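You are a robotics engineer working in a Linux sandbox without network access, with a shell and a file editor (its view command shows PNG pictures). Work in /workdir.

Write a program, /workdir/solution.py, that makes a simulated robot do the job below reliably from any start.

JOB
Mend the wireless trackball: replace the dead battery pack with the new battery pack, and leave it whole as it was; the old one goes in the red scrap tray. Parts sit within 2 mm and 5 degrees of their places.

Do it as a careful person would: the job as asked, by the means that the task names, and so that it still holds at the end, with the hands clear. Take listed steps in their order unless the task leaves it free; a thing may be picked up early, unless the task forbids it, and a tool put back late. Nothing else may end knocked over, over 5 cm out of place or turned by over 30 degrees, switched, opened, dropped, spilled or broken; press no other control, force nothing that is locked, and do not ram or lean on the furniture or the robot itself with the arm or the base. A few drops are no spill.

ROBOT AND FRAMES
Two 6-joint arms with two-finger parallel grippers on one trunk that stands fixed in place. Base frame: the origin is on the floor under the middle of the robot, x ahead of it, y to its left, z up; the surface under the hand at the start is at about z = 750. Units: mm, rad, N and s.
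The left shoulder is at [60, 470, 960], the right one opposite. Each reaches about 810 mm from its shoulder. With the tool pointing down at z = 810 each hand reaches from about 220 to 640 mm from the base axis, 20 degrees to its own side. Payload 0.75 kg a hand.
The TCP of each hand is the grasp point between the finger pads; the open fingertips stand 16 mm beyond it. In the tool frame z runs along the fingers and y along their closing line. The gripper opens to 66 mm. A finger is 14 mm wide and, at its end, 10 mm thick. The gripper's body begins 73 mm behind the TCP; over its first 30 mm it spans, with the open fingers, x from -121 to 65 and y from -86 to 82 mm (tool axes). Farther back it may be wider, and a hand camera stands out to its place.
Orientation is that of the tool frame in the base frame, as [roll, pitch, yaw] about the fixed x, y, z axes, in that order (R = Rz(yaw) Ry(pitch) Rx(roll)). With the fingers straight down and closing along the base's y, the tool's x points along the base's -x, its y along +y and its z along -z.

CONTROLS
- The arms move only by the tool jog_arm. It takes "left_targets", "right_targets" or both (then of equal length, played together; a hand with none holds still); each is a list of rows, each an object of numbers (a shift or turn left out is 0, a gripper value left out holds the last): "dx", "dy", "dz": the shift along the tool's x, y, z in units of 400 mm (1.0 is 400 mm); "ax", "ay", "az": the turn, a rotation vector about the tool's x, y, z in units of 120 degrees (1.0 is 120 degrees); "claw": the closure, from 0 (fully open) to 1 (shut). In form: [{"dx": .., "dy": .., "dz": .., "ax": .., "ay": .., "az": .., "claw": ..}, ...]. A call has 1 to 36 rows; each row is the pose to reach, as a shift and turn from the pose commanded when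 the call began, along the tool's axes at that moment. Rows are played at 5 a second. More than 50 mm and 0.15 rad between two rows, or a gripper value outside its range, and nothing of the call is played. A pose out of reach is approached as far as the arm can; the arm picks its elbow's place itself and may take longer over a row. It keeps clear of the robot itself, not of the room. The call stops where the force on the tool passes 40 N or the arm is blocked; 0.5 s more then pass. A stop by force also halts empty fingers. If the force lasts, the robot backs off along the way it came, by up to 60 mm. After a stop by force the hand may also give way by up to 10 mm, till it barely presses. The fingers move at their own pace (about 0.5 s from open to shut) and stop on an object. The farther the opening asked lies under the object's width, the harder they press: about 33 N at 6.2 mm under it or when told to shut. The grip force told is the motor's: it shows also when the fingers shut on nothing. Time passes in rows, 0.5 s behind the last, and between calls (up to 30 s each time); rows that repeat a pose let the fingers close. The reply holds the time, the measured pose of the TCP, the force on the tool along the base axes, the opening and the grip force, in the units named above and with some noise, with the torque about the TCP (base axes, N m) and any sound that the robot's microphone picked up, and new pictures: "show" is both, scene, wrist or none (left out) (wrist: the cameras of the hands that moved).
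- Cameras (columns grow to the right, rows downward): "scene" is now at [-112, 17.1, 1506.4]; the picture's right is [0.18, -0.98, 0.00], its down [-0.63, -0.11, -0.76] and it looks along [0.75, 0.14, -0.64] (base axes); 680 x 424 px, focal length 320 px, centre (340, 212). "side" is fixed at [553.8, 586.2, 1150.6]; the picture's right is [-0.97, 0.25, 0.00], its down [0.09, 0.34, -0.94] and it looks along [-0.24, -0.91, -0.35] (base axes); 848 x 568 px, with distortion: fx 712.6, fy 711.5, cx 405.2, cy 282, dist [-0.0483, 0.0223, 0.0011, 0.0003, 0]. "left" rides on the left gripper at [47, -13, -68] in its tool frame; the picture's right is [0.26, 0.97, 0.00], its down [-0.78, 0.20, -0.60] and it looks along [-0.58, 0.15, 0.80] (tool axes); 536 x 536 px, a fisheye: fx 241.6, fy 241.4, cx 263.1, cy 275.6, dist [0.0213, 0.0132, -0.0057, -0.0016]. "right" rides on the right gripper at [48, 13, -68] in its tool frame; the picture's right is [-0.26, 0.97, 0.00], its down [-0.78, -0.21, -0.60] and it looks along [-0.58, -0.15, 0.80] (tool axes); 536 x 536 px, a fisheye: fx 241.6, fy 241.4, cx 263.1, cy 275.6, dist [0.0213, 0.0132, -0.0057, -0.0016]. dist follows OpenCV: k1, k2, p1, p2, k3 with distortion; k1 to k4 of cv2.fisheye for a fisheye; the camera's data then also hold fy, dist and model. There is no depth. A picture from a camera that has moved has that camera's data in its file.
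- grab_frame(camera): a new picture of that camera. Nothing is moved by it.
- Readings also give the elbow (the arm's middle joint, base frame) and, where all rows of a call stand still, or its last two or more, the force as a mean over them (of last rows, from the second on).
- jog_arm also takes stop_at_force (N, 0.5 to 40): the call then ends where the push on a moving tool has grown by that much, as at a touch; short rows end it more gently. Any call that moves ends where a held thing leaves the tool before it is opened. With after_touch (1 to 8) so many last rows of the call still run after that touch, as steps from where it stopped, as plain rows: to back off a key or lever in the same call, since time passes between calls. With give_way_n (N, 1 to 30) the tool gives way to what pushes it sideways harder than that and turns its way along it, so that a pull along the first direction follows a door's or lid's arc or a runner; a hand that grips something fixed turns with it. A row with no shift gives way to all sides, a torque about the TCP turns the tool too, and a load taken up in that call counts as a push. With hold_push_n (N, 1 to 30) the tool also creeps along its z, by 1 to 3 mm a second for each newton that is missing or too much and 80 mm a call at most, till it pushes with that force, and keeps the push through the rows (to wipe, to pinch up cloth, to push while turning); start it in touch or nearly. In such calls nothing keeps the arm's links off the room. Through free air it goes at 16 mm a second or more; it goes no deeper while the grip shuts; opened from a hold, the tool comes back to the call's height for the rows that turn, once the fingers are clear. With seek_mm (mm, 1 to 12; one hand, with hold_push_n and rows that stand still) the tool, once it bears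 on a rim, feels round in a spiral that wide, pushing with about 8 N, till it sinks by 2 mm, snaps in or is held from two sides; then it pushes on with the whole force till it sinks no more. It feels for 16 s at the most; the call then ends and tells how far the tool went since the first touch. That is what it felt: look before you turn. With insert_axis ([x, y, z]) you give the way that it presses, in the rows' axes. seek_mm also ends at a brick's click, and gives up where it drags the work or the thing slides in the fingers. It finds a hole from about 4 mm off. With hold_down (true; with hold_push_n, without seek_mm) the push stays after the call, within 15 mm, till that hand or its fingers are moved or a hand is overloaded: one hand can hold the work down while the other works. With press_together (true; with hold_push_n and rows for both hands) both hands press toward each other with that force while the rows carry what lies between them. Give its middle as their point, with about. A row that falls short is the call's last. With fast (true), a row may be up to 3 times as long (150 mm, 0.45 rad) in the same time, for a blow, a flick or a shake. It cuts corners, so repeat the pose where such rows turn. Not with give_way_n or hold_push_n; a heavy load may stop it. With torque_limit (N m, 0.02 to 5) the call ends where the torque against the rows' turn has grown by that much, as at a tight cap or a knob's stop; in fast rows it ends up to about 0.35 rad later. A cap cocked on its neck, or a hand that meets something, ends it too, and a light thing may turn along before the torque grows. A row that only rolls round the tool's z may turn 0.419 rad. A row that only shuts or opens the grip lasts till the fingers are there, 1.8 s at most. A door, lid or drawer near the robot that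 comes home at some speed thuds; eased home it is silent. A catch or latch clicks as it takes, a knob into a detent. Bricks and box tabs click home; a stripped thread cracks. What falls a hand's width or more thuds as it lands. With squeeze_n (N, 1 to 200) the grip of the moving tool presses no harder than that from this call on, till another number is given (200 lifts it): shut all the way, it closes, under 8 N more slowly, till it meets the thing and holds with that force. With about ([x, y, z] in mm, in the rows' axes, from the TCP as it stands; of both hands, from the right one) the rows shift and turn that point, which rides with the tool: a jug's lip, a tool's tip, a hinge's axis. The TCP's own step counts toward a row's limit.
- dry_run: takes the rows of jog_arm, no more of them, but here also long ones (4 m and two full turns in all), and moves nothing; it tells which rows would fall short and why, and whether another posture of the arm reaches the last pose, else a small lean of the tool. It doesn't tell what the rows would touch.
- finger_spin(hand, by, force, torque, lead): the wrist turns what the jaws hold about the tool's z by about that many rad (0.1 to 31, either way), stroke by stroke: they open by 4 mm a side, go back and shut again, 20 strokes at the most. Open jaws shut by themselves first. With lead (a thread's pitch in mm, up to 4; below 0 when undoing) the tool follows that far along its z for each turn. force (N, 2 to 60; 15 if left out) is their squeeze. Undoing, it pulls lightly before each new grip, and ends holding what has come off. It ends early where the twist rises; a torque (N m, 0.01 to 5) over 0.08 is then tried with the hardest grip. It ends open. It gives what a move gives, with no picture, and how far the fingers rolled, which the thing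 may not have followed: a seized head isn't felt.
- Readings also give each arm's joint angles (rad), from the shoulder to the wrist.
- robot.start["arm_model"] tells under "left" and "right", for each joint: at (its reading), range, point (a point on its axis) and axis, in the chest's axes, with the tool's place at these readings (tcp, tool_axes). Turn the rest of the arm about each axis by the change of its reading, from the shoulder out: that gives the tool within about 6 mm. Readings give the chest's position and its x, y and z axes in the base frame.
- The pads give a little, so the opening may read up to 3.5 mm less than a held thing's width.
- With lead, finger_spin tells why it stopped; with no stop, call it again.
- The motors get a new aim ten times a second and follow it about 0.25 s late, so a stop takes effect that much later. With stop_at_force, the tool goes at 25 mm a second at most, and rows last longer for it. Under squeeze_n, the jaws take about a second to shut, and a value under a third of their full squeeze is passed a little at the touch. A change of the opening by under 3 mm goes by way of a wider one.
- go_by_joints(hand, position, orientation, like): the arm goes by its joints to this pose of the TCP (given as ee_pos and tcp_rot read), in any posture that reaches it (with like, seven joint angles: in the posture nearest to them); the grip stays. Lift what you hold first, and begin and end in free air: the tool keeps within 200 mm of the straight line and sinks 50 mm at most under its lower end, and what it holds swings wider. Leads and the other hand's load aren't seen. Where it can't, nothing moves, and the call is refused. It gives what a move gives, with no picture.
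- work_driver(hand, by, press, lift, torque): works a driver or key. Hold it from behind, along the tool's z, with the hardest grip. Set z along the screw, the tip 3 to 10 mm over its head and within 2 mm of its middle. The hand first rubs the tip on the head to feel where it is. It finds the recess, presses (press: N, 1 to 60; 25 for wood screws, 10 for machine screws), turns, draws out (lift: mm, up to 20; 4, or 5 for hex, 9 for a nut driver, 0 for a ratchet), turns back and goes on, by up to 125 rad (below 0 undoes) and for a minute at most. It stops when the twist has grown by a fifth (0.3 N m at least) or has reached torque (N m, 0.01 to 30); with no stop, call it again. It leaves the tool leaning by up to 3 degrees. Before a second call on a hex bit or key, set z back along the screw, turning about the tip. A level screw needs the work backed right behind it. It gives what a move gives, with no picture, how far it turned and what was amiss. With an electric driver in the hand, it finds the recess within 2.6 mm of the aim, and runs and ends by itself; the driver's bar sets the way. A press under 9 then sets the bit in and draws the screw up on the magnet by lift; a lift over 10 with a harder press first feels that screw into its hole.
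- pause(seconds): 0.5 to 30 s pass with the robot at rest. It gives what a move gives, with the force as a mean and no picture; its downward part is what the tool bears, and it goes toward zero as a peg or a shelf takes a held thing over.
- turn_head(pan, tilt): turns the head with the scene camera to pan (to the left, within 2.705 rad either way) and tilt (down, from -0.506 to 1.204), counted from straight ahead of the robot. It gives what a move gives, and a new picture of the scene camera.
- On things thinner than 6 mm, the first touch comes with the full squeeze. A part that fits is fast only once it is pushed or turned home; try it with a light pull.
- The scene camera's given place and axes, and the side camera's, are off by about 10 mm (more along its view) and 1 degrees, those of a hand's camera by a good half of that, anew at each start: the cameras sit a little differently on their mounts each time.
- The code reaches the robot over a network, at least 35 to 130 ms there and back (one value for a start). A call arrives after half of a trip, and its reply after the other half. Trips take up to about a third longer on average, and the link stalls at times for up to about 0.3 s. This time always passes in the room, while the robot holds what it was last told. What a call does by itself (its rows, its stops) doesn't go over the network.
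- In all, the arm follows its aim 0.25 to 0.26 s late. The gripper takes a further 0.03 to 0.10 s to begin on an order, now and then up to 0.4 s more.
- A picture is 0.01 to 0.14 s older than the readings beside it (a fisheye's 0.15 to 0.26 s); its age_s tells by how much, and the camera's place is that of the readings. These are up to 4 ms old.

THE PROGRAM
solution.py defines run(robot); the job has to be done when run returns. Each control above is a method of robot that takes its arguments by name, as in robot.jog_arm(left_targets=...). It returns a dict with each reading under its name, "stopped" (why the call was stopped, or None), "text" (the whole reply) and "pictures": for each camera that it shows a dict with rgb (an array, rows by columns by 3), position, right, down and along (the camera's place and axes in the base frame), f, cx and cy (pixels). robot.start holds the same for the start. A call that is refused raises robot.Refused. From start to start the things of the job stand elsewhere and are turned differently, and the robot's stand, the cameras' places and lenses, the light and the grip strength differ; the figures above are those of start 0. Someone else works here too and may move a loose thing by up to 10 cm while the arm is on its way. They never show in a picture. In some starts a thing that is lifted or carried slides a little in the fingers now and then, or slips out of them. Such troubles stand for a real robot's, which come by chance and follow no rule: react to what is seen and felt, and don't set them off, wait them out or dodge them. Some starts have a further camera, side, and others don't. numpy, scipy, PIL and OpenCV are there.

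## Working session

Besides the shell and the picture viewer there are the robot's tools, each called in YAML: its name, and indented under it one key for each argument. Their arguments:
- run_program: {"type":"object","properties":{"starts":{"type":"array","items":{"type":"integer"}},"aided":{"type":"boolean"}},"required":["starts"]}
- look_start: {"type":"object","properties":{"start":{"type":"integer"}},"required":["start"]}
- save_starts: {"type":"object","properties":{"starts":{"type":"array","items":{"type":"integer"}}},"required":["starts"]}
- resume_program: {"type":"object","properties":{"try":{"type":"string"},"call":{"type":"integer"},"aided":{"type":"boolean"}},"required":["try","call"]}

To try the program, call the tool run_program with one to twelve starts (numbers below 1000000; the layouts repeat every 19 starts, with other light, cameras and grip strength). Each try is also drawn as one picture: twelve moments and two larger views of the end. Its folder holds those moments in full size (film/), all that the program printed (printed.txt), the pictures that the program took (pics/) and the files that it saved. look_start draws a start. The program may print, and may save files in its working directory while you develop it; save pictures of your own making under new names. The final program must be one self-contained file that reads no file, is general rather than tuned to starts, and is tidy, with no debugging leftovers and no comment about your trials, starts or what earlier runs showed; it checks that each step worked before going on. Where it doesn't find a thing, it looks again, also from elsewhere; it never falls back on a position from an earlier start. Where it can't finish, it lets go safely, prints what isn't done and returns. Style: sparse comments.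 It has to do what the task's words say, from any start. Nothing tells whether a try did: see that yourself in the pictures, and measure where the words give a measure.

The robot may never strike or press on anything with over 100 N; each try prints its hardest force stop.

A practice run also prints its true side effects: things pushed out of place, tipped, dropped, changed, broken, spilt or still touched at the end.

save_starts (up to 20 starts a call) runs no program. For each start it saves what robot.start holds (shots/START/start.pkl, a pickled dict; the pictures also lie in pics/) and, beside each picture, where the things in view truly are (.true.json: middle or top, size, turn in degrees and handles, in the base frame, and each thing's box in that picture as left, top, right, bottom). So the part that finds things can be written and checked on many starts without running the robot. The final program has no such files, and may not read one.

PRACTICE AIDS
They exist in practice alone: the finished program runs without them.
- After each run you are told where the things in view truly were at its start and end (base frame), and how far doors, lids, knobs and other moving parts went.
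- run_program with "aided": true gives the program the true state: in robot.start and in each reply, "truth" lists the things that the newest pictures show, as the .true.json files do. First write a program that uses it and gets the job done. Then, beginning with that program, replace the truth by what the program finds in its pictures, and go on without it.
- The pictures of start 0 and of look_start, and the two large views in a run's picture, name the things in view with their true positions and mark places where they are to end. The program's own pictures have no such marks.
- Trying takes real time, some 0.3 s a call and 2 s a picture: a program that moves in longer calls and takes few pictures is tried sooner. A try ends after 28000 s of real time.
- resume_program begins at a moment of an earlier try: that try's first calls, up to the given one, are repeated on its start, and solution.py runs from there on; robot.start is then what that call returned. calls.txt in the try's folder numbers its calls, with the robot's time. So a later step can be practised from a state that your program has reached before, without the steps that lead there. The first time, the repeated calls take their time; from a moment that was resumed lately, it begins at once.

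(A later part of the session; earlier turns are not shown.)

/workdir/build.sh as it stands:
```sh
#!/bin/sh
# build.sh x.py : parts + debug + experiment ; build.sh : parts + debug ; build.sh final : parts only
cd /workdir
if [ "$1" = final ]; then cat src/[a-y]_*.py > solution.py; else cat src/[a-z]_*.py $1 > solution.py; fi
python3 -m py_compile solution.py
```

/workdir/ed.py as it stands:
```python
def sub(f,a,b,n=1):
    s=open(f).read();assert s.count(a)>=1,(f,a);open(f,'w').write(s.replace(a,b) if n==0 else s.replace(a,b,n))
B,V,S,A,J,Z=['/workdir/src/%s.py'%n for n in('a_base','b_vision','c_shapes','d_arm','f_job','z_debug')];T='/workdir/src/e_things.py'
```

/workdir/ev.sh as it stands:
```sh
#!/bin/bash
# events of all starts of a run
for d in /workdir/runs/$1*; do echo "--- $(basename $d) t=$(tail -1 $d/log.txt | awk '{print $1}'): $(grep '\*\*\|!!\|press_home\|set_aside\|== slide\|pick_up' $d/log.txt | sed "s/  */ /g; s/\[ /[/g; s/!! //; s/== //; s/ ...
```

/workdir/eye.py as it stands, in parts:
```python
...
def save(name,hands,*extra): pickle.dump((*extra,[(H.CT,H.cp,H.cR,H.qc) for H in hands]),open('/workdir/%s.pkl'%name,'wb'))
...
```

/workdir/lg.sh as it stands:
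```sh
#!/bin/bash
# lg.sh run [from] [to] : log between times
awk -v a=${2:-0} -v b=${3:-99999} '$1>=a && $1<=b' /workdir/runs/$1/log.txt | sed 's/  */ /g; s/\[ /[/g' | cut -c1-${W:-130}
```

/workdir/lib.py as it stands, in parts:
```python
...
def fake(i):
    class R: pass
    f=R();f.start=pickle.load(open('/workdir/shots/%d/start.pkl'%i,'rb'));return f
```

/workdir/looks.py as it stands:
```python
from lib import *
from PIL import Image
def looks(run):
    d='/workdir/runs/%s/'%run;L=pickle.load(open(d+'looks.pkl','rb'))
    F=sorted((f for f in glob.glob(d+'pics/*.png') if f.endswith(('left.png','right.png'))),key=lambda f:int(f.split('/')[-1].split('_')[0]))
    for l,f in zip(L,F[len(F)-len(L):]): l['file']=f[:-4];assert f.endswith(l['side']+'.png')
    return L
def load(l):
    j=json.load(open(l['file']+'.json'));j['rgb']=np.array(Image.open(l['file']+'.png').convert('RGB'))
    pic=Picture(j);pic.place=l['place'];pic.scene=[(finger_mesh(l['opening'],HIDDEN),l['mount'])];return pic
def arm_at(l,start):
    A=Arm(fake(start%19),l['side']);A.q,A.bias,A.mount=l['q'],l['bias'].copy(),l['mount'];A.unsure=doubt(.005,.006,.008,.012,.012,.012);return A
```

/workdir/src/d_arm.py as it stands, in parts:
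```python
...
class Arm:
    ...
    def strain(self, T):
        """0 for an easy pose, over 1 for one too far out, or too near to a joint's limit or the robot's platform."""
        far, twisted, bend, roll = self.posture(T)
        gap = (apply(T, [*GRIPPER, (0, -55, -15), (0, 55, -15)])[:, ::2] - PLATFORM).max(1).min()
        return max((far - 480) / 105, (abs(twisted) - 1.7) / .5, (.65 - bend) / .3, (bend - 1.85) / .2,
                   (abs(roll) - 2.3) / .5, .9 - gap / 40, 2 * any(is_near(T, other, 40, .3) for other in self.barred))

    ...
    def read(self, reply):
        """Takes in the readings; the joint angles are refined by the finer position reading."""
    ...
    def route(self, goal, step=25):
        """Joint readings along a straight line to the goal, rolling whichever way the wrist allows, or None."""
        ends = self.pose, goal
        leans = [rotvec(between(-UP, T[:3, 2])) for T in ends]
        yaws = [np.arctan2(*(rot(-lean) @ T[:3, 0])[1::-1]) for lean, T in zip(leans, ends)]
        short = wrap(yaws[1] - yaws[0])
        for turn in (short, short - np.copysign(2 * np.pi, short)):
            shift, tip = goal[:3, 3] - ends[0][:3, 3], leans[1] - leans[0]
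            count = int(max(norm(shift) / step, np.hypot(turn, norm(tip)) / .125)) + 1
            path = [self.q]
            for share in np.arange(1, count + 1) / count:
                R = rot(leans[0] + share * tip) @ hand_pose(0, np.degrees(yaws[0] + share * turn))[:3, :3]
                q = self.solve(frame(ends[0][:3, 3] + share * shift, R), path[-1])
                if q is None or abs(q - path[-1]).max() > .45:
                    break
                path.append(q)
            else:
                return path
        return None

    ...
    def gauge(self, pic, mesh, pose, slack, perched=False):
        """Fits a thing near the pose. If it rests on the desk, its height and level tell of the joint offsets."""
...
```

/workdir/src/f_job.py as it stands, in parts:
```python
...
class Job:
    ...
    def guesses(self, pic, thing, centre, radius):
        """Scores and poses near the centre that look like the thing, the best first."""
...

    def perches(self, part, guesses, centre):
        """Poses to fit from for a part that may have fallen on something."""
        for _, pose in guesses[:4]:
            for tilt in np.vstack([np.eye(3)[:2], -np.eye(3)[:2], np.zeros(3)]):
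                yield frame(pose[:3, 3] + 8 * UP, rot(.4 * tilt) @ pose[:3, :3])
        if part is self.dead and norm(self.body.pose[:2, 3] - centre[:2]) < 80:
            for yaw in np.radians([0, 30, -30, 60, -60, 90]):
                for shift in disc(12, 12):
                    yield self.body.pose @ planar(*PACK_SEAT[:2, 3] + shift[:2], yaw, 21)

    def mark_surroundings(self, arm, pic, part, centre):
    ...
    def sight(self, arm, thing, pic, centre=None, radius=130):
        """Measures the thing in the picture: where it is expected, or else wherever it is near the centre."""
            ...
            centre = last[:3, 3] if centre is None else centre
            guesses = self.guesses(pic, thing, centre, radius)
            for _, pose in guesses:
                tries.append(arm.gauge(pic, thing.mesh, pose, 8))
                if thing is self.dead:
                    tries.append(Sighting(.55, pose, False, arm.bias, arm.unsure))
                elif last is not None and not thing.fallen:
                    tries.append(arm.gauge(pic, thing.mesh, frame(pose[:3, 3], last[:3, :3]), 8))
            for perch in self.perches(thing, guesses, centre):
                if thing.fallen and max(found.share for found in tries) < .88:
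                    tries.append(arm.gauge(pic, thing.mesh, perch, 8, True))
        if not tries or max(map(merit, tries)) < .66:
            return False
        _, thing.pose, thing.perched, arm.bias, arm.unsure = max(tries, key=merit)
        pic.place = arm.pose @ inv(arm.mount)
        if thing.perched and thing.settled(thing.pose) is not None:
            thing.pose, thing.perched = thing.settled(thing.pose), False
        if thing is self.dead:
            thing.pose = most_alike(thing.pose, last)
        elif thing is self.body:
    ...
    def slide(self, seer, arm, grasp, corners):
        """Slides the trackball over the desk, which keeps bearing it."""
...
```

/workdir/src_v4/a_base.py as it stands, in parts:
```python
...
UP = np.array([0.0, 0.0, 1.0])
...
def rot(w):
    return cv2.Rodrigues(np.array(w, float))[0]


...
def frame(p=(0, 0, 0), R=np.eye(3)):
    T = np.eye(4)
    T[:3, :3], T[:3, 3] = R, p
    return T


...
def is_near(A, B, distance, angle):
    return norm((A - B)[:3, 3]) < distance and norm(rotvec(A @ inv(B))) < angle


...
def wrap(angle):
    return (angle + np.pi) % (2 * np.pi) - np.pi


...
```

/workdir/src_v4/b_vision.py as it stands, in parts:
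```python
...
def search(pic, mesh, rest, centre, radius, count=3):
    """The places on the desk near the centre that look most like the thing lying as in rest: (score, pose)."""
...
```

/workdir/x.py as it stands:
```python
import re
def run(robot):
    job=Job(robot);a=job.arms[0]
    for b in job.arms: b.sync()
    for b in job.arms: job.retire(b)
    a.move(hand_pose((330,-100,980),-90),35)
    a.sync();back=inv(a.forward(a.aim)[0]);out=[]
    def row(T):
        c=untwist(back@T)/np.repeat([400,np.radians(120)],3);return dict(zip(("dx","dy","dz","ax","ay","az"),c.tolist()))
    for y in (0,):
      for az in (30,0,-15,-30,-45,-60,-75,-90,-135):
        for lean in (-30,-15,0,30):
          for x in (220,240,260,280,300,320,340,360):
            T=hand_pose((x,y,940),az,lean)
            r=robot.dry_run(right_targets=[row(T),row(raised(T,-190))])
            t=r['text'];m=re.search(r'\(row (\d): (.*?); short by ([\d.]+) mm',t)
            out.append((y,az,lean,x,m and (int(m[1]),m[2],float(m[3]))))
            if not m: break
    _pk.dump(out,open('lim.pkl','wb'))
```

```bash
cd /workdir; python3 - <<'E'
from ed import *
sub(A,'.max() > .45:','.max() > .7:')
sub(A,'is_near(T, other, 40, .3)','is_near(T, other, 60, .3)')
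E
W=170 ./lg.sh 053_start1 194 203 | grep -v move;  W=170 ./lg.sh 054_start7 189 217 | grep -v 'move\|trackball\|tray' | tail -22; sed -n '/^def search/,/^def [a-z]*(/p' src/b_vision.py
```

```text
 198.5 sight l trackball [429. 13.7 750. ] [0. 0. 3.] q [0.95] #45 0.1s b [0 -2 10 -45 24 22]
 198.5 search [525. 95.] 150 ['0.87 (506,99) -103', '0.22 (475,76) -103'] 0.6s
 198.5 search [525. 95.] 150 ['0.82 (501,109) 41', '0.73 (503,91) -23'] 0.7s
 198.5 search [525. 95.] 150 ['0.88 (510,103) 84', '0.45 (529,114) -72'] 0.4s
 202.1 sight l trackball [431.8 9. 750. ] [0. 0. 3.] q [0.95] #46 0.1s b [0 -1 8 -40 16 20]
 202.1 search [510. 103.] 50 ['0.84 (510,95) -108', '0.50 (491,95) -90'] 0.4s
 202.1 search [510. 103.] 50 ['0.83 (502,103) 54', '0.69 (506,87) -24'] 0.4s
 202.1 search [510. 103.] 50 ['0.81 (514,99) -60', '0.48 (491,95) 96'] 0.3s
 202.1 sight l cover [506. 98.5 771.8] [28. -9. -98.] perched q [0.13, 0.87, 0.86] #47 1.9s b [0 -1 8 -40 16 20]
 202.1 seated False [78.2 114. -0.4] [12. -30.5 -95.7] q 0.58 #48
 202.1 == survey left
 197.5 search [329. -75.] 150 ['0.76 (317,-83) 36', '0.25 (333,-117) -0'] 0.4s
 197.5 search [329. -75.] 150 ['0.77 (313,-97) 180', '0.73 (301,-83) 85'] 0.6s
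 197.5 search [329. -75.] 150 ['0.82 (310,-83) 12', '0.25 (333,-117) -139'] 0.4s
 200.8 search [310. -83.] 50 ['0.74 (313,-79) -5', '0.44 (298,-94) -167'] 0.4s
 200.8 search [310. -83.] 50 ['0.75 (308,-91) 132', '0.62 (319,-91) -138'] 0.4s
 200.8 search [310. -83.] 50 ['0.80 (317,-83) -84', '0.42 (298,-94) -103'] 0.3s
 200.8 sight r cover [315.3 -85.3 769.8] [146. 4. -82.] perched q [0.14, 0.81, 0.81] #50 1.9s b [0 4 -22 31 -5 -59]
 200.8 seated False [-89.7 -8.2 -2.4] [113.1 -103.6 -35.9] q 0.11 #51
 200.8 == survey right
 210.4 == locate cover right
 212.7 search [315. -85.] 150 ['0.76 (315,-85) 54', '0.29 (346,-89) 5'] 0.5s
 212.7 search [315. -85.] 150 ['0.76 (309,-101) 174', '0.70 (298,-85) 78'] 0.6s
 212.7 search [315. -85.] 150 ['0.82 (308,-85) 13', '0.45 (334,-93) 95'] 0.4s
 216.1 search [308. -85.] 50 ['0.72 (315,-82) 54', '0.47 (327,-101) 139'] 0.4s
 216.1 search [308. -85.] 50 ['0.74 (308,-91) 132', '0.60 (302,-76) 78'] 0.4s
 216.1 search [308. -85.] 50 ['0.75 (311,-82) 23', '0.40 (300,-101) -103'] 0.3s
 216.1 sight r cover [307.6 -79.7 764.4] [162. 0. 3.] q [0.79, 0.94, 0.48] #56 1.3s b [0 2 -23 43 4 -59]
 216.1 ** TROUBLE the cover has turned
 216.1 == recover
 216.1 == pick_up cover
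 216.1 == locate cover
def search(pic, mesh, rest, centre, radius, count=3):
    """The places on the desk near the centre that look most like the thing lying as in rest: (score, pose)."""
    features = greyness if SLATE in mesh.colours else weighted
    tints = against_desk(pic, centre)
    tints[..., :3] = features(tints[..., :3])
    view, size = inv(pic.place), np.ptp(apply(rest, mesh.points), axis=0)

    def scores(pose, shifts):
        T = view @ pose
        hull = cv2.convexHull(pic.project(apply(T, mesh.points)).astype(np.float32))[:, 0]
        hull = hull.mean(0) + (hull - hull.mean(0)) * 1.35
        pixels = hull.min(0) + np.ptp(hull, axis=0) * (np.arange(220)[:, None] * [.7548777, .5698403] % 1)
        pixels = pixels[[cv2.pointPolygonTest(hull, tuple(p), False) > 0 for p in pixels]]
        rays = pic.rays(pixels)
        colours, far = cast([(mesh, T)], rays)
        points = np.where(colours[:, None] == DESK, apply(view, pic.on_level(pixels, DESK_Z)), rays * far[:, None])
        pixels = pic.project(points.astype(np.float32) + (shifts @ view[:3, :3].T).astype(np.float32)[:, None])
        seen = pic.sample(pixels, tints)
        want = features(TINT[colours]).astype(np.float32)
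        valid, miss = seen[..., 3], seen[..., :3] - want
        miss[..., 0] -= .8 * ((miss[..., 0] * valid).sum(1) / (valid.sum(1) + 1))[:, None]
        plain = ((want - [.8 * want[:, 0].mean(), 0, 0]) ** 2).sum(1)
        return (valid * np.maximum(plain - (miss ** 2).sum(2), -5)).sum(1) / (plain.sum() + 1e-6)

    step, found = max(size[:2].min() / 5, radius / 70), []
    shifts, turns = disc(radius, step), np.arange(20) * np.pi / 10
    tinted = cv2.dilate(norm(tints[..., :3] * [.3, 1, 1], axis=2) * tints[..., 3], np.ones((5, 5)))
    spots = pic.pixels(np.r_[centre[:2], DESK_Z + size[2] / 2] + shifts)
    shifts = np.vstack([shifts[pic.sample(spots, tinted)[:, 0] > .4], [0, 0, 0]])
    table = np.array([scores(planar(*centre[:2], turn) @ rest, shifts) for turn in turns])
    for _ in range(count):
        i, j = np.unravel_index(table.argmax(), table.shape)
        table[:, norm(shifts - shifts[j], axis=1) < 4 * step] = -np.inf
        place, fine = centre[:2] + shifts[j, :2], disc(1.5 * step, step / 3)
        tries = turns[i] + np.add.outer(np.arange(4) * np.pi / 2, np.arange(-2, 3) * .11).ravel()
        close = np.array([scores(planar(*place, turn) @ rest, fine) for turn in tries])
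        i, j = np.unravel_index(close.argmax(), close.shape)
        found.append((close[i, j], planar(*place + fine[j, :2], tries[i]) @ rest))
    return sorted(found, key=lambda entry: -entry[0])


def doubt(*sigmas):
```

```bash
cd /workdir; python3 - <<'E'
from ed import *
sub(J,'''    def perches(self, part, guesses, centre):
        """Poses to fit from for a part that may have fallen on something."""
        for _, pose in guesses[:4]:
            for tilt in np.vstack([np.eye(3)[:2], -np.eye(3)[:2], np.zeros(3)]):
                yield frame(pose[:3, 3] + 8 * UP, rot(.4 * tilt) @ pose[:3, :3])
''','''    def mishaps(self, part, guesses, centre):
        """More poses to fit a fallen part from, and whether each is perched on something."""
        for _, pose in guesses[:3] if part is self.cover else []:
            for yaw in np.arange(1, 8) * np.pi / 4:
                yield frame(pose[:3, 3], rot(UP * yaw) @ pose[:3, :3]), False
        for _, pose in guesses[:4]:
            for tilt in np.vstack([np.eye(3)[:2], -np.eye(3)[:2], np.zeros(3)]):
                yield frame(pose[:3, 3] + 8 * UP, rot(.4 * tilt) @ pose[:3, :3]), True
''')
sub(J,'''shift[:2], yaw, 21)
''','''shift[:2], yaw, 21), True
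''')
sub(J,'''            for perch in self.perches(thing, guesses, centre):
                if thing.fallen and max(found.share for found in tries) < .88:
                    tries.append(arm.gauge(pic, thing.mesh, perch, 8, True))
''','''            for pose, perched in self.mishaps(thing, guesses, centre) if thing.fallen else []:
                if max(found.share for found in tries) < .88:
                    tries.append(arm.gauge(pic, thing.mesh, pose, 8, perched))
''')
E
cat > t_cov2.py <<'E'
from looks import *
import re
def show(T): return '%s %s'%(T[:3,3].round(),np.degrees(Rotation.from_matrix(T[:3,:3]).as_euler('xyz')).round(0))
bad=n=0
for d in sorted(glob.glob('/workdir/runs/05[34]_start*')):
    run=d.split('/')[-1];start=int(run.split('start')[1]);lines=open(d+'/log.txt').read().split('\n')
    f=[l for l in lines if 'FLIPPED' in l]
    if not f: continue
    t0=float(f[0].split()[0]);v=[float(s) for s in re.findall(r'-?\d+\.?\d*',f[0].split('FLIPPED')[1])]
    t1=min([float(l.split()[0]) for l in lines if 'grip' in l and '(0, 25)' in l and float(l.split()[0])>t0]+[1e9])
    L=looks(run);job=Job(fake(start%19));out=[]
    ts={round(float(l.split()[0]),1) for l in lines if 'sight' in l and 'cover' in l}
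    for l in L:
        if t0+1<l['t']<t1 and round(l['t'],1) in ts:
            A=arm_at(l,start);pic=load(l);c=job.cover;c.fallen=c.perched=True
            c.pose=frame(np.array(v[:3])+[8,-6,0],rot(UP*.7)@rot((.6,0,0)));t=time.time()
            ok=job.sight(A,c,pic,radius=70);good=ok and c.pose[2,2]<-.9 and abs(wrap(np.arctan2(c.pose[1,0],c.pose[0,0])-np.radians(v[5])))<.25
            n+=1;bad+=not good;out.append(('ok' if good else 'BAD '+show(c.pose)*ok)+'p'*c.perched+' %.1f'%(time.time()-t))
    print(run,out)
print(bad,n)
E
python3 t_cov2.py
```

```text
053_start1 ['ok 0.8', 'ok 1.1', 'ok 0.7', 'ok 0.7', 'ok 0.7', 'ok 1.2', 'ok 0.8', 'ok 0.8']
053_start1041 ['ok 0.8', 'ok 0.8', 'ok 1.6', 'ok 1.3', 'ok 0.8']
053_start2 []
053_start3 ['ok 1.1', 'ok 0.7', 'ok 0.7', 'ok 0.8', 'ok 0.8']
054_start2 ['ok 0.7', 'ok 0.7', 'ok 0.8', 'BAD [465.  94. 761.] [152.   2.  90.]p 1.7', 'ok 0.8']
054_start4 ['ok 0.8', 'ok 0.8', 'ok 0.8', 'BAD [576. 101. 778.] [ 10.  -1. -99.]p 1.5', 'ok 1.8']
054_start5 ['ok 0.7', 'ok 0.8', 'ok 1.2', 'ok 0.8', 'ok 0.8']
054_start6 ['ok 0.8', 'ok 0.8', 'ok 0.8', 'ok 0.8', 'ok 0.9']
054_start7 ['ok 0.9', 'ok 0.8', 'ok 0.9', 'ok 0.8', 'ok 0.7', 'ok 0.7', 'ok 1.4']
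054_start8 ['ok 0.7', 'ok 0.7', 'ok 0.8', 'ok 0.8', 'ok 0.8']
2 50
```

```bash
cd /workdir; ./build.sh x_flip.py; cat > ev2.sh <<'E'
#!/bin/bash
W=${W:-60} ./ev.sh $1 | sed 's/[0-9]* lifts False[^;]*;//g; s/\[0. 0. [0-9.]*\] //g; s/[0-9]* snap ;//g; s/[0-9]* pop ;//g; s/[0-9]* shifted[^;]*;//g; s/[0-9]* slide[^;]*;//g; s/  */ /g' | cut -c1-${C:-700}
E
chmod +x ev2.sh
```

```text
(no output)
```

run_program:
  starts: [7,9,10,11,12]

```text
start 7: the program ran to its end; ended at 549 s after 372 calls; force stops 0; side effects: none; picture: runs/055_start7/film.png
truly, at the start (base frame, mm): wireless trackball middle [378.0, -26.0, 772.0], turned -116.0 degrees; new battery pack middle [398.0, 65.0, 757.0], turned 44.0 degrees; palm cover middle [351.0, -13.0, 775.0], turned -116.0 degrees; red scrap tray top [355.0, -184.0, 754.0], turned -40.0 degrees; scrap tray middle [355.0, -184.0, 760.0], turned -40.0 degrees; instruction card middle [354.0, -373.0, 751.0], turned -102.0 degrees; lid middle [620.0, -55.0, 960.0], turned -90.0 degrees; cross screwdriver middle [525.0, -365.0, 765.0], turned -76.0 degrees; game case middle [600.0, -186.0, 785.0], turned -101.0 degrees; game case middle [600.0, -183.0, 771.0], turned -84.0 degrees; game case middle [600.0, -180.0, 757.0], turned -95.0 degrees; water bottle middle [620.0, -55.0, 856.0], turned -90.0 degrees; sponge middle [518.0, 175.0, 766.0]; mug middle [560.0, 45.0, 797.0], turned -150.0 degrees
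truly, at the end (base frame, mm): wireless trackball middle [380.0, -26.0, 772.0], turned -121.0 degrees; new battery pack middle [359.0, -13.0, 765.0], turned -121.0 degrees; palm cover middle [354.0, -10.0, 775.0], turned -121.0 degrees; dead battery pack middle [356.0, -182.0, 761.0], turned 4.0 degrees; red scrap tray top [355.0, -184.0, 754.0], turned -40.0 degrees; instruction card middle [354.0, -373.0, 751.0], turned -102.0 degrees; scrap tray middle [355.0, -184.0, 760.0], turned -40.0 degrees; cross screwdriver middle [525.0, -365.0, 765.0], turned -76.0 degrees; marker pen middle [525.0, 510.0, 759.0], turned -102.0 degrees; red game controller right stick middle [571.0, 319.0, 801.0], turned to 0.0 degrees (shut -22.0, open 22.0); red game controller middle [557.0, 345.0, 771.0], turned -90.0 degrees; sponge middle [518.0, 175.0, 766.0]
truly, parts that move: red game controller direction pad slides from 0 (shut) to 2 (open) mm: -0 at the start, -0 to -0 on the way, -0 at the end; red game controller right stick turns from -22 (shut) to 22 (open) degrees: 0 at the start, 0 to 0 on the way, 0 at the end; red game controller left stick turns from -22 (shut) to 22 (open) degrees: 0 at the start, 0 to 0 on the way, 0 at the end; red game controller button 2 slides from 0 (shut) to 2 (open) mm: -0 at the start, -0 to -0 on the way, -0 at the end; red game controller button 1 slides from 0 (shut) to 2 (open) mm: -0 at the start, -0 to -0 on the way, -0 at the end; red game controller left shoulder button slides from 0 (shut) to 2 (open) mm: -0 at the start, -0 to -0 on the way, -0 at the end; print button slides from 0 (shut) to 2 (open) mm: -0 at the start, -0 to -0 on the way, -0 at the end; red game controller button 3 slides from 0 (shut) to 2 (open) mm: -0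 at the start, -0 to -0 on the way, -0 at the end
Done.

start 9: the program ran to its end; ended at 614 s after 414 calls; force stops 0; side effects: none; picture: runs/055_start9/film.png
truly, at the start (base frame, mm): wireless trackball middle [411.0, -33.0, 772.0], turned -100.0 degrees; new battery pack middle [349.0, 63.0, 757.0], turned -125.0 degrees; palm cover middle [381.0, -27.0, 775.0], turned -100.0 degrees; red scrap tray top [390.0, -135.0, 754.0], turned -90.0 degrees; instruction card middle [402.0, -293.0, 751.0], turned -95.0 degrees; scrap tray middle [390.0, -135.0, 760.0], turned -90.0 degrees; cross screwdriver middle [575.0, -265.0, 765.0], turned -76.0 degrees; lid middle [670.0, 45.0, 960.0], turned -90.0 degrees; mug middle [610.0, 145.0, 797.0], turned -150.0 degrees; sponge middle [568.0, 275.0, 766.0]; water bottle middle [670.0, 45.0, 856.0], turned -90.0 degrees; game case middle [650.0, -86.0, 785.0], turned -101.0 degrees; game case middle [650.0, -83.0, 771.0], turned -84.0 degrees; game case middle [650.0, -80.0, 757.0], turned -95.0 degrees; print button middle [682.0, 254.0, 803.0], slid to -0.0 (shut 0.0, open 2.0)
truly, at the end (base frame, mm): wireless trackball middle [414.0, -35.0, 772.0], turned -95.0 degrees; new battery pack middle [390.0, -33.0, 765.0], turned -95.0 degrees; palm cover middle [383.0, -32.0, 775.0], turned -94.0 degrees; dead battery pack middle [390.0, -133.0, 761.0], turned -5.0 degrees; red scrap tray top [390.0, -135.0, 754.0], turned -90.0 degrees; instruction card middle [402.0, -293.0, 751.0], turned -95.0 degrees; scrap tray middle [390.0, -135.0, 760.0], turned -90.0 degrees; sponge middle [568.0, 275.0, 766.0]; red game controller right stick middle [621.0, 419.0, 801.0], turned to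 0.0 degrees (shut -22.0, open 22.0); cross screwdriver middle [575.0, -265.0, 765.0], turned -76.0 degrees; red game controller middle [607.0, 445.0, 771.0], turned -90.0 degrees; red game controller left stick middle [644.0, 497.0, 796.0], turned to 0.0 degrees (shut -22.0, open 22.0); marker pen middle [575.0, 610.0, 759.0], turned -102.0 degrees
truly, parts that move: print button slides from 0 (shut) to 2 (open) mm: -0 at the start, -0 to -0 on the way, -0 at the end; red game controller right stick turns from -22 (shut) to 22 (open) degrees: 0 at the start, 0 to 0 on the way, 0 at the end; red game controller direction pad slides from 0 (shut) to 2 (open) mm: -0 at the start, -0 to -0 on the way, -0 at the end; red game controller button 2 slides from 0 (shut) to 2 (open) mm: -0 at the start, -0 to -0 on the way, -0 at the end; red game controller left stick turns from -22 (shut) to 22 (open) degrees: 0 at the start, 0 to 0 on the way, 0 at the end; red game controller button 1 slides from 0 (shut) to 2 (open) mm: -0 at the start, -0 to -0 on the way, -0 at the end; top pedestal drawer slides from 0 (shut) to 455 (open) mm: 0 at the start, 0 to 0 on the way, 0 at the end; red game controller button 3 slides from 0 (shut) to 2 (open) mm: -0 at the start, -0 to -0 on the way, -0 at the end
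While taking off the cover: the left arm was stopped: stopped in row 13 (left hand): the held thing left the tool; the commanded pose is now the measured one
Done.

start 10: the program ran to its end; ended at 489 s after 344 calls; force stops 1, the hardest at 40 N; side effects: mug was pushed out of place; picture: runs/055_start10/film.png
truly, at the start (base frame, mm): wireless trackball middle [346.0, -65.0, 772.0], turned -131.0 degrees; new battery pack middle [231.0, -43.0, 757.0], turned -88.0 degrees; palm cover middle [323.0, -45.0, 775.0], turned -131.0 degrees; red scrap tray top [290.0, -185.0, 754.0], turned -90.0 degrees; instruction card middle [327.0, -317.0, 751.0], turned -91.0 degrees; scrap tray middle [290.0, -185.0, 760.0], turned -90.0 degrees; cross screwdriver middle [475.0, -315.0, 765.0], turned -76.0 degrees; lid middle [570.0, -5.0, 960.0], turned -90.0 degrees; mug middle [510.0, 95.0, 797.0], turned -150.0 degrees; water bottle middle [570.0, -5.0, 856.0], turned -90.0 degrees; game case middle [550.0, -136.0, 785.0], turned -101.0 degrees; game case middle [550.0, -133.0, 771.0], turned -84.0 degrees; game case middle [550.0, -130.0, 757.0], turned -95.0 degrees; sponge middle [468.0, 225.0, 766.0]; print button middle [582.0, 204.0, 803.0], slid to -0.0 (shut 0.0, open 2.0); desk lamp middle [701.0, -340.0, 978.0], turned -90.0 degrees
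truly, at the end (base frame, mm): wireless trackball middle [347.0, -48.0, 772.0], turned 2.0 degrees; new battery pack middle [348.0, -72.0, 765.0], turned 1.0 degrees; palm cover middle [440.0, 97.0, 780.0], turned -151.0 degrees; dead battery pack middle [291.0, -183.0, 761.0], turned 30.0 degrees; red scrap tray top [290.0, -185.0, 754.0], turned -90.0 degrees; instruction card middle [327.0, -317.0, 751.0], turned -91.0 degrees; scrap tray middle [290.0, -185.0, 760.0], turned -90.0 degrees; red game controller right stick middle [521.0, 369.0, 801.0], turned to 0.0 degrees (shut -22.0, open 22.0); red game controller direction pad middle [520.0, 421.0, 794.0], slid to -0.0 (shut 0.0, open 2.0); cross screwdriver middle [475.0, -315.0, 765.0], turned -76.0 degrees; red game controller home button middle [530.0, 395.0, 791.0], slid to -0.0 (shut 0.0, open 2.0); red game controller middle [507.0, 395.0, 771.0], turned -90.0 degrees; red game controller button 3 middle [530.0, 343.0, 791.0], slid to -0.0 (shut 0.0, open 2.0); red game controller left stick middle [544.0, 447.0, 796.0], turned to 0.0 degrees (shut -22.0, open 22.0); red game controller button 4 middle [541.0, 354.0, 789.0], slid to -0.0 (shut 0.0, open 2.0); marker pen middle [475.0, 560.0, 759.0], turned -102.0 degrees
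truly, parts that move: print button slides from 0 (shut) to 2 (open) mm: -0 at the start, -0 to -0 on the way, -0 at the end; red game controller right stick turns from -22 (shut) to 22 (open) degrees: 0 at the start, 0 to 0 on the way, 0 at the end; red game controller direction pad slides from 0 (shut) to 2 (open) mm: -0 at the start, -0 to -0 on the way, -0 at the end; red game controller button 3 slides from 0 (shut) to 2 (open) mm: -0 at the start, -0 to -0 on the way, -0 at the end; red game controller left stick turns from -22 (shut) to 22 (open) degrees: 0 at the start, 0 to 0 on the way, 0 at the end; red game controller button 4 slides from 0 (shut) to 2 (open) mm: -0 at the start, -0 to -0 on the way, -0 at the end; red game controller button 2 slides from 0 (shut) to 2 (open) mm: -0 at the start, -0 to -0 on the way, -0 at the end; clone button slides from 0 (shut) to 2 (open) mm: -0 at the start, -0 to -0 on the way, -0 at the end
While taking off the cover: the right arm was stopped: stopped in row 2 (right hand): the force on the tool passed its limit at 40 N (the readings are from after the stop); the commanded pose is now the measured one
While closing the cover: the cover is not to be seen
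While closing the cover: the cover is not to be seen
While closing the cover: the cover is not to be seen
Not done: closing the cover, putting the trackball back, checking the cover

start 11: the program ran to its end; ended at 674 s after 451 calls; force stops 0; side effects: none; picture: runs/055_start11/film.png
truly, at the start (base frame, mm): wireless trackball middle [326.0, -31.0, 772.0], turned -54.0 degrees; new battery pack middle [303.0, 225.0, 757.0], turned -38.0 degrees; palm cover middle [301.0, -49.0, 775.0], turned -54.0 degrees; red scrap tray top [267.0, 99.0, 754.0], turned 3.0 degrees; instruction card middle [349.0, -232.0, 751.0], turned -110.0 degrees; cross screwdriver middle [525.0, -265.0, 765.0], turned -76.0 degrees; game case middle [600.0, -86.0, 785.0], turned -101.0 degrees; game case middle [600.0, -83.0, 771.0], turned -84.0 degrees; lid middle [620.0, 45.0, 960.0], turned -90.0 degrees; game case middle [600.0, -80.0, 757.0], turned -95.0 degrees; scrap tray middle [267.0, 99.0, 760.0], turned 3.0 degrees; sponge middle [518.0, 275.0, 766.0]; mug middle [560.0, 145.0, 797.0], turned -150.0 degrees; water bottle middle [620.0, 45.0, 856.0], turned -90.0 degrees; print button middle [632.0, 254.0, 803.0], slid to -0.0 (shut 0.0, open 2.0); red game controller button 2 middle [591.0, 382.0, 789.0], slid to -0.0 (shut 0.0, open 2.0)
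truly, at the end (base frame, mm): wireless trackball middle [321.0, -34.0, 772.0], turned -57.0 degrees; new battery pack middle [301.0, -47.0, 765.0], turned -57.0 degrees; palm cover middle [295.0, -50.0, 775.0], turned -57.0 degrees; dead battery pack middle [269.0, 98.0, 761.0], turned 125.0 degrees; red scrap tray top [267.0, 99.0, 754.0], turned 3.0 degrees; instruction card middle [349.0, -232.0, 751.0], turned -110.0 degrees; sponge middle [518.0, 275.0, 766.0]; red game controller right stick middle [571.0, 419.0, 801.0], turned to 0.0 degrees (shut -22.0, open 22.0); cross screwdriver middle [525.0, -265.0, 765.0], turned -76.0 degrees; scrap tray middle [267.0, 99.0, 760.0], turned 3.0 degrees; red game controller middle [557.0, 445.0, 771.0], turned -90.0 degrees; red game controller left stick middle [594.0, 497.0, 796.0], turned to 0.0 degrees (shut -22.0, open 22.0); marker pen middle [525.0, 610.0, 759.0], turned -102.0 degrees; mug middle [560.0, 144.0, 797.0], turned -149.0 degrees
truly, parts that move: print button slides from 0 (shut) to 2 (open) mm: -0 at the start, -0 to -0 on the way, -0 at the end; red game controller button 2 slides from 0 (shut) to 2 (open) mm: -0 at the start, -0 to -0 on the way, -0 at the end; red game controller right stick turns from -22 (shut) to 22 (open) degrees: 0 at the start, 0 to 0 on the way, 0 at the end; red game controller button 1 slides from 0 (shut) to 2 (open) mm: -0 at the start, -0 to -0 on the way, -0 at the end; label printer lid turns from 0 (shut) to 105 (open) degrees: -0 at the start, -0 to -0 on the way, -0 at the end; red game controller left stick turns from -22 (shut) to 22 (open) degrees: 0 at the start, 0 to 0 on the way, 0 at the end; red game controller right shoulder button slides from 0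 (shut) to 2 (open) mm: -0 at the start, -0 to -0 on the way, -0 at the end; red game controller right trigger button slides from 0 (shut) to 4 (open) mm: -0 at the start, -0 to -0 on the way, -0 at the end
While taking off the cover: the left hand cannot reach [476. 168. 836.]
While taking off the cover: the left hand cannot reach [461. 153. 836.]
While taking off the cover: the cover is not where it was
While scrapping the dead pack: the trackball has been moved
While fitting the new pack: the new pack is not where it was
Done.

start 12: the program ran to its end; ended at 597 s after 386 calls; force stops 0; side effects: none; picture: runs/055_start12/film.png
truly, at the start (base frame, mm): wireless trackball middle [297.0, 78.0, 772.0], turned -96.0 degrees; new battery pack middle [413.0, -62.0, 757.0], turned 47.0 degrees; palm cover middle [266.0, 81.0, 775.0], turned -96.0 degrees; red scrap tray top [290.0, -135.0, 754.0], turned -90.0 degrees; scrap tray middle [290.0, -135.0, 760.0], turned -90.0 degrees; lid middle [570.0, 45.0, 960.0], turned -90.0 degrees; sponge middle [468.0, 275.0, 766.0]; mug middle [510.0, 145.0, 797.0], turned -150.0 degrees; print button middle [582.0, 254.0, 803.0], slid to -0.0 (shut 0.0, open 2.0); instruction card middle [308.0, -302.0, 751.0], turned -89.0 degrees; water bottle middle [570.0, 45.0, 856.0], turned -90.0 degrees; cross screwdriver middle [475.0, -265.0, 765.0], turned -76.0 degrees; game case middle [550.0, -86.0, 785.0], turned -101.0 degrees; red game controller button 3 middle [530.0, 393.0, 791.0], slid to -0.0 (shut 0.0, open 2.0); red game controller button 2 middle [541.0, 382.0, 789.0], slid to -0.0 (shut 0.0, open 2.0); red game controller right stick middle [521.0, 419.0, 801.0], turned to 0.0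 degrees (shut -22.0, open 22.0)
truly, at the end (base frame, mm): wireless trackball middle [301.0, 84.0, 772.0], turned -98.0 degrees; new battery pack middle [277.0, 87.0, 765.0], turned -97.0 degrees; palm cover middle [271.0, 88.0, 775.0], turned -97.0 degrees; dead battery pack middle [291.0, -142.0, 761.0], turned 167.0 degrees; red scrap tray top [290.0, -135.0, 754.0], turned -90.0 degrees; instruction card middle [308.0, -302.0, 751.0], turned -89.0 degrees; red game controller right stick middle [521.0, 419.0, 801.0], turned to 0.0 degrees (shut -22.0, open 22.0); sponge middle [468.0, 275.0, 766.0]; red game controller direction pad middle [520.0, 471.0, 794.0], slid to -0.0 (shut 0.0, open 2.0); red game controller middle [507.0, 445.0, 771.0], turned -90.0 degrees; cross screwdriver middle [475.0, -265.0, 765.0], turned -76.0 degrees; red game controller left stick middle [544.0, 497.0, 796.0], turned to 0.0 degrees (shut -22.0, open 22.0); scrap tray middle [290.0, -135.0, 760.0], turned -90.0 degrees; red game controller right shoulder button middle [564.0, 396.0, 773.0], slid to -0.0 (shut 0.0, open 2.0); red game controller right trigger button middle [562.0, 396.0, 760.0], slid to -0.0 (shut 0.0, open 4.0); marker pen middle [475.0, 610.0, 759.0], turned -102.0 degrees
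truly, parts that move: print button slides from 0 (shut) to 2 (open) mm: -0 at the start, -0 to -0 on the way, -0 at the end; red game controller button 3 slides from 0 (shut) to 2 (open) mm: -0 at the start, -0 to -0 on the way, -0 at the end; red game controller button 2 slides from 0 (shut) to 2 (open) mm: -0 at the start, -0 to -0 on the way, -0 at the end; red game controller right stick turns from -22 (shut) to 22 (open) degrees: 0 at the start, 0 to 0 on the way, 0 at the end; red game controller button 1 slides from 0 (shut) to 2 (open) mm: -0 at the start, -0 to -0 on the way, -0 at the end; label printer lid turns from 0 (shut) to 105 (open) degrees: -0 at the start, -0 to -0 on the way, -0 at the end; red game controller direction pad slides from 0 (shut) to 2 (open) mm: -0 at the start, -0 to -0 on the way, -0 at the end; red game controller left stick turns from -22 (shut) to 22 (open) degrees: 0 at the start, 0 to 0 on the way, 0 at the end
While taking off the cover: the left arm fell short
While taking off the cover: the left hand cannot reach [421. 153. 838.]
While taking off the cover: the left hand cannot reach [406. 168. 838.]
While closing the cover: the cover is not where it was
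Done.
```

```bash
cd /workdir; ./ev2.sh 055
```

```text
--- 055_start10 t=489.1: 117 landing [-69. 0. -0.]; 117 set_aside right; 132 stopped in row 2 (right hand): the force on the tool pa; 134 ** TROUBLE the right arm was stopped: stopped in row 2 ; 213 pick_up new pack; 278 pick_up cover; 352 ** TROUBLE the cover is not to be seen; 352 pick_up cover; 419 ** TROUBLE the cover is not to be seen; 419 pick_up cover; 485 ** TROUBLE the cover is not to be seen;
--- 055_start11 t=673.8: 130 landing [-70. -0. -0.]; 130 set_aside left; 141 pick_up cover; 181 landing [179. -0. -0.]; 181 set_aside left; 181 ** TROUBLE the left hand cannot reach [476. 168. 836.]; 181 landing [179. -0. -0.]; 181 set_aside left; 181 ** TROUBLE the left hand cannot reach [461. 153. 836.]; 181 landing [179. -0. -0.]; 181 set_aside left; 194 FLIPPED [474.5 -24.1 764.4] [162. 0. 92.]; 194 pick_up cover; 249 landing [-99. 0. 0.]; 249 set_aside right; 260 pick_up cover; 301 landing [-10. 0. 0.]; 301 set_aside right; 314 ** TROUBLE the cover is not where it was; 314 pick_up cover; 362 landing [-10. 0. 0.]; 362 set_aside left; 394 ** TROUBLE the trackball has been moved; 478 pick_
--- 055_start12 t=596.4: 127 landing [-70. -0. -0.]; 127 set_aside left; 134 ** TROUBLE the left arm fell short; 134 landing [-67. -0. -0.]; 134 set_aside left; 146 pick_up cover; 188 landing [179. 0. -0.]; 188 set_aside left; 188 ** TROUBLE the left hand cannot reach [421. 153. 838.]; 188 landing [179. 0. -0.]; 188 set_aside left; 188 ** TROUBLE the left hand cannot reach [406. 168. 838.]; 188 landing [179. 0. -0.]; 188 set_aside left; 207 FLIPPED [278. 165.5 764.4] [162. 0. -96.]; 207 pick_up cover; 253 landing [-109. 0. 0.]; 253 set_aside left; 266 pick_up cover; 309 landing [-10. -0. -0.]; 309 set_aside left; 403 pick_up new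 pack; 463 press_home new pack; 487 pick_up cover; 500 ** TROUBL
--- 055_start7 t=549.1: 117 landing [-70. 0. -0.]; 117 set_aside right; 131 pick_up cover; 175 landing [-180. -0. -0.]; 175 set_aside left; 189 FLIPPED [449. 129.3 764.4] [162. 0. 91.]; 189 pick_up cover; 231 landing [-109. 0. -0.]; 231 set_aside left; 244 pick_up cover; 289 landing [-10. -0. -0.]; 289 set_aside right; 378 pick_up new pack; 425 press_home new pack; 452 pick_up cover; 
--- 055_start9 t=613.6: 121 landing [-70. -0. 0.]; 121 set_aside right; 136 pick_up cover; 185 landing [179. -0. -0.]; 185 set_aside left; 189 stopped in row 13 (left hand): the held thing left the ; 191 ** TROUBLE the left arm was stopped: stopped in row 13 ; 191 pick_up cover; 230 landing [162. 0. 0.]; 230 set_aside left; 240 FLIPPED [332.6 141.8 764.4] [162. 0. 149.]; 240 pick_up cover; 281 landing [-109. 0. -0.]; 281 set_aside left; 292 pick_up cover; 333 landing [-10. -0. -0.]; 333 set_aside left; 420 pick_up new pack; 486 press_home new pack; 515 pick_up cover; 
```

```bash
cd /workdir; W=150 ./lg.sh 055_start10 116 137 | grep -v search; W=170 ./lg.sh 055_start10 278 305 | grep -v 'trackball\|tray' | head -24; ls runs/055_start10/film runs/055_start10/chart*
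```

```text
 116.1 move l [259. 399.4 999.6] err [-1. -0.6 -0.4] [-0.1 0. -0.3] Fz 1.0 op 65.8 
 116.1 !! lifts False [2.6, 23.0] [0.97, 0.12] #20
 117.7 move r [340.4 -63.8 825.5] err [-0.6 -0.1 -0.7] [-0.3 0.3 0.1] Fz -5.0 op 56.2 
 117.7 sight r trackball [340.8 -42.6 750. ] [0. 0. 2.] q [0.96] #21 0.1s b [0 1 -4 42 15 -28]
 117.7 feel [-0. 9.4 -5.6] [180. -9. 90.] q 0.83 #22
 117.7 !! landing [0. 0. 28.] [-69. 0. -0.]
 117.7 == set_aside right
 117.7 free place [415.8 107.4 750. ] [0. 0. -178.] 0.6s
 125.1 move r [417.3 96.7 836.2] err [1.1 -0. 2.2] [-0. -0.4 -0. ] Fz 3.0 op 56.2 
 125.1 feel [-0.1 9.4 -5.3] [179. -9. 91.] q 0.78 #23
 127.2 move r [425.8 105.8 829.2] err [9.4 9.3 41.1] [3.5 -3.8 0.2] Fz 22.0 op 56.2 
 127.2 feel [-0.2 9.4 -5.2] [179. -10. 91.] q 0.74 #24
 131.9 move r [425.8 105.6 828.7] err [9.4 9.2 49. ] [3.8 -4.4 1. ] Fz 26.0 op 56.2 push 0
 132.8 !! stopped in row 2 (right hand): the force on the tool passed its limit at 40 N (the readings are from after the stop); the commanded pose is 
 134.3 ** TROUBLE the right arm was stopped: stopped in row 2 (right hand): the force on the tool passed its limit at 40 N (the readings are from afte
 134.3 == recover
 135.9 grip r (76.1,) 66.1 [420.4 101.1 801. ]
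 278.8 move r [341. -62.9 823.4] err [-0.7 0.2 -1.6] [0.1 0.3 0.4] Fz -4.0 op 33.0 
 278.8 == pick_up cover
 278.8 == locate cover
 280.8 move r [340.8 -62.4 878.8] err [-0.3 1.2 -1.2] [0. 0.3 0. ] Fz -4.0 op 33.0 
 284.4 move r [258.8 -398.5 1003.7] err [-1.2 1.5 3.7] [0.4 -0.7 -0.1] Fz 2.0 op 66.0 
 287.0 move l [379.1 160. 999.6] err [-1.1 -0.2 -0.4] [-0.2 -0. -0.1] Fz -3.0 op 65.8 
 287.0 search [425. 117.] 150 ['0.57 (444,86) 42', '0.32 (417,86) -72'] 0.2s
 288.9 move l [414.3 117.2 925.3] err [0.9 0.1 0.3] [-0.4 -0.2 0. ] Fz -1.0 op 65.8 
 288.9 search [444. 86.] 50 ['0.53 (440,94) 60', '0.36 (425,82) 6'] 0.2s
 288.9 sight l cover NONE q [0.1, 0.38, 0.25] #60 0.3s b [0 1 3 23 0 -6]
 288.9 search [380. 0.] 330 ['0.56 (449,103) 36', '0.39 (407,-268) 114'] 0.5s
 292.6 move l [404.2 147.1 999. ] err [0.7 0.8 -1. ] [-0. -0.1 0. ] Fz -4.0 op 65.8 
 292.6 search [449. 103.] 80 ['0.52 (441,88) 59', '0.01 (503,130) 121'] 0.2s
 294.7 move l [410.1 119.3 924.2] err [-0.3 0.2 -0.8] [0.2 0.2 -0.1] Fz 3.0 op 65.8 
 294.7 search [441. 88.] 50 ['0.51 (437,84) -66', '0.34 (422,84) -77'] 0.2s
 294.7 sight l cover NONE q [0.08, 0.25, 0.21] #61 0.3s b [0 1 3 23 0 -6]
 298.1 move l [259.1 400.8 998.8] err [-0.9 0.8 -1.2] [0.4 0.3 0.1] Fz 1.0 op 65.8 
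 300.1 move r [351.6 -300.1 997.6] err [-1.1 -0.5 -2.4] [-0.5 0.4 0.2] Fz -4.0 op 66.0 
 300.1 search [407. -268.] 80 ['0.40 (411,-352) -6', '0.38 (407,-280) 66'] 0.2s
 301.9 move r [369.1 -366.9 927. ] err [-0. -0.5 2. ] [0.1 -0.1 -0.1] Fz 3.0 op 66.0 
 301.9 search [411. -352.] 50 ['0.39 (407,-352) 90', '0.36 (407,-322) 95'] 0.2s
 301.9 sight r cover NONE q [0.0, 0.27, 0.25] #62 0.3s b [0 12 -19 41 26 -87]
 303.7 move r [368.7 -301.6 923.4] err [0.2 -0.9 -1.6] [-0.4 0.2 0.2] Fz -1.0 op 66.0 
 303.7 search [407. -280.] 50 ['0.37 (407,-280) 72', '0.36 (407,-322) 96'] 0.2s
runs/055_start10/chart027.png
runs/055_start10/chart063.png

runs/055_start10/film:
00_0s.png
01_15s.png
02_39s.png
03_72s.png
04_99s.png
05_132s.png
06_165s.png
07_212s.png
08_262s.png
09_342s.png
10_420s.png
11_489s.png
```

View /workdir/runs/055_start10/film.png

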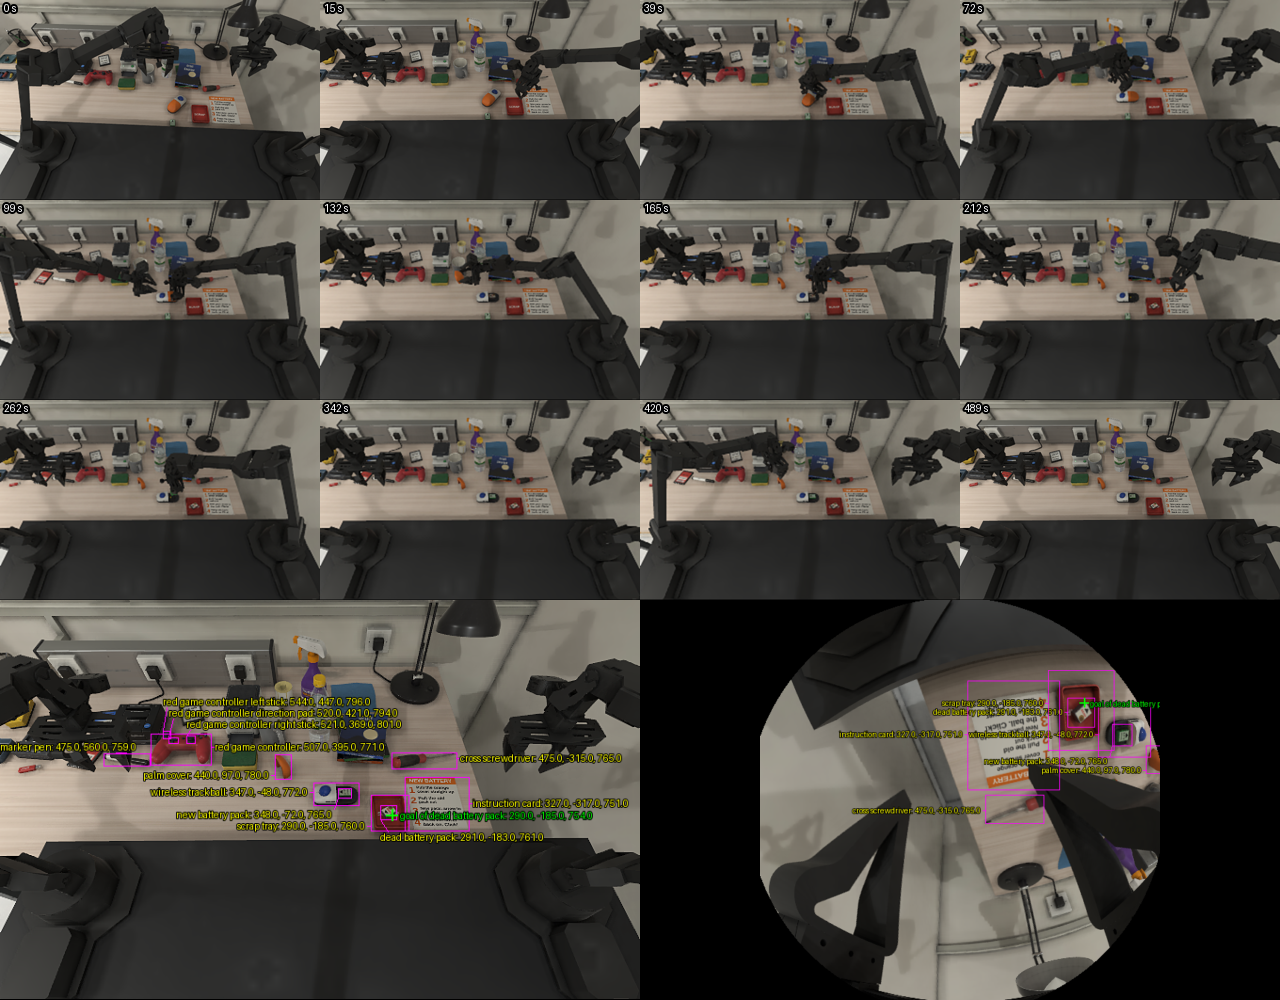

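```bash
cd /workdir; python3 - <<'E'
from PIL import Image
import numpy as np,glob,re
a=Image.open('runs/055_start10/chart063.png').resize((800,544),0);b=Image.open('runs/055_start10/film/05_132s.png').convert('RGB');b=b.resize((int(b.width*544/b.height),544))
m=Image.new('RGB',(800+b.width,544));m.paste(a,(0,0));m.paste(b,(800,0));m.save('v/a.png')
E=[]
for f in glob.glob('runs/0[45][0-9]_start*/log.txt'):
    for l in open(f):
        if ' move ' in l and 'push' not in l:
            v=re.search(r'err \[(.*?)\]',l)
            if v: E.append((np.linalg.norm([float(x) for x in v.group(1).split()]),f[5:-8],re.sub(' +',' ',l.strip())[:110]))
E.sort(reverse=True);print(len(E),np.percentile([e[0] for e in E],[50,99,99.9]))
for e in E[:12]: print(round(e[0],1),e[1],e[2])
E
```

```text
7108 [1.86010752 6.03617802 7.95580646]
43.2 055_start10 127.2 move r [425.8 105.8 829.2] err [ 9.4 9.3 41.1] [ 3.5 -3.8 0.2] Fz 22.0 op 56.2
11.5 052_start3 98.7 move r [368.7 -7.5 792.7] err [5.1 7.8 6.7] [ 1.4 -0.9 0.1] Fz 3.0 op 65.8
8.8 049_start1020 164.2 move l [398. -9.5 796.2] err [ 6.5 3.7 -4.7] [-0.1 0.9 1.2] Fz 14.0 op 36.2
8.6 055_start11 301.6 move r [324.1 -38.7 826.8] err [-1. -0. -8.5] [-0.6 0.5 -0.3] Fz -4.0 op 56.3
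8.5 054_start4 299.8 move r [ 553.5 -201. 816.8] err [-1.9 -1.4 -8.2] [-0.1 0.4 -0. ] Fz -4.0 op 66.1
8.2 052_start3 133.9 move r [454.5 79.6 844. ] err [0.7 3.8 7.2] [ 0.6 -0.5 0.5] Fz 3.0 op 56.0
8.0 049_start1023 482.2 move l [363.5 141.5 887.5] err [ 2.2 -1.9 7.5] [-0.6 -0.5 -0.1] Fz 3.0 op 66.1
8.0 050_start1035 201.2 move l [403.6 32.5 850.7] err [ 0.8 1.4 -7.8] [0.2 0.5 0.5] Fz -5.0 op 35.8
7.9 050_start1035 274.6 move l [392.7 -32.8 887.8] err [ 0.5 -1. 7.8] [-0.6 -0.2 0. ] Fz -4.0 op 33.4
7.8 040_start1000 227.3 move r [ 375.1 -111. 1006.9] err [-3.3 1.3 6.9] [ 0.2 -0.3 0.2] Fz -2.0 op 66.0
7.7 055_start11 442.4 move r [437.2 28.6 861.8] err [4.1 2.8 5.9] [ 0.2 -0.8 0.3] Fz 2.0 op 36.0
7.6 040_start1003 63.2 move r [337.1 -14.2 887.3] err [-0.3 2. 7.3] [ 0.6 -0.2 0.3] Fz 3.0 op 66.0
```

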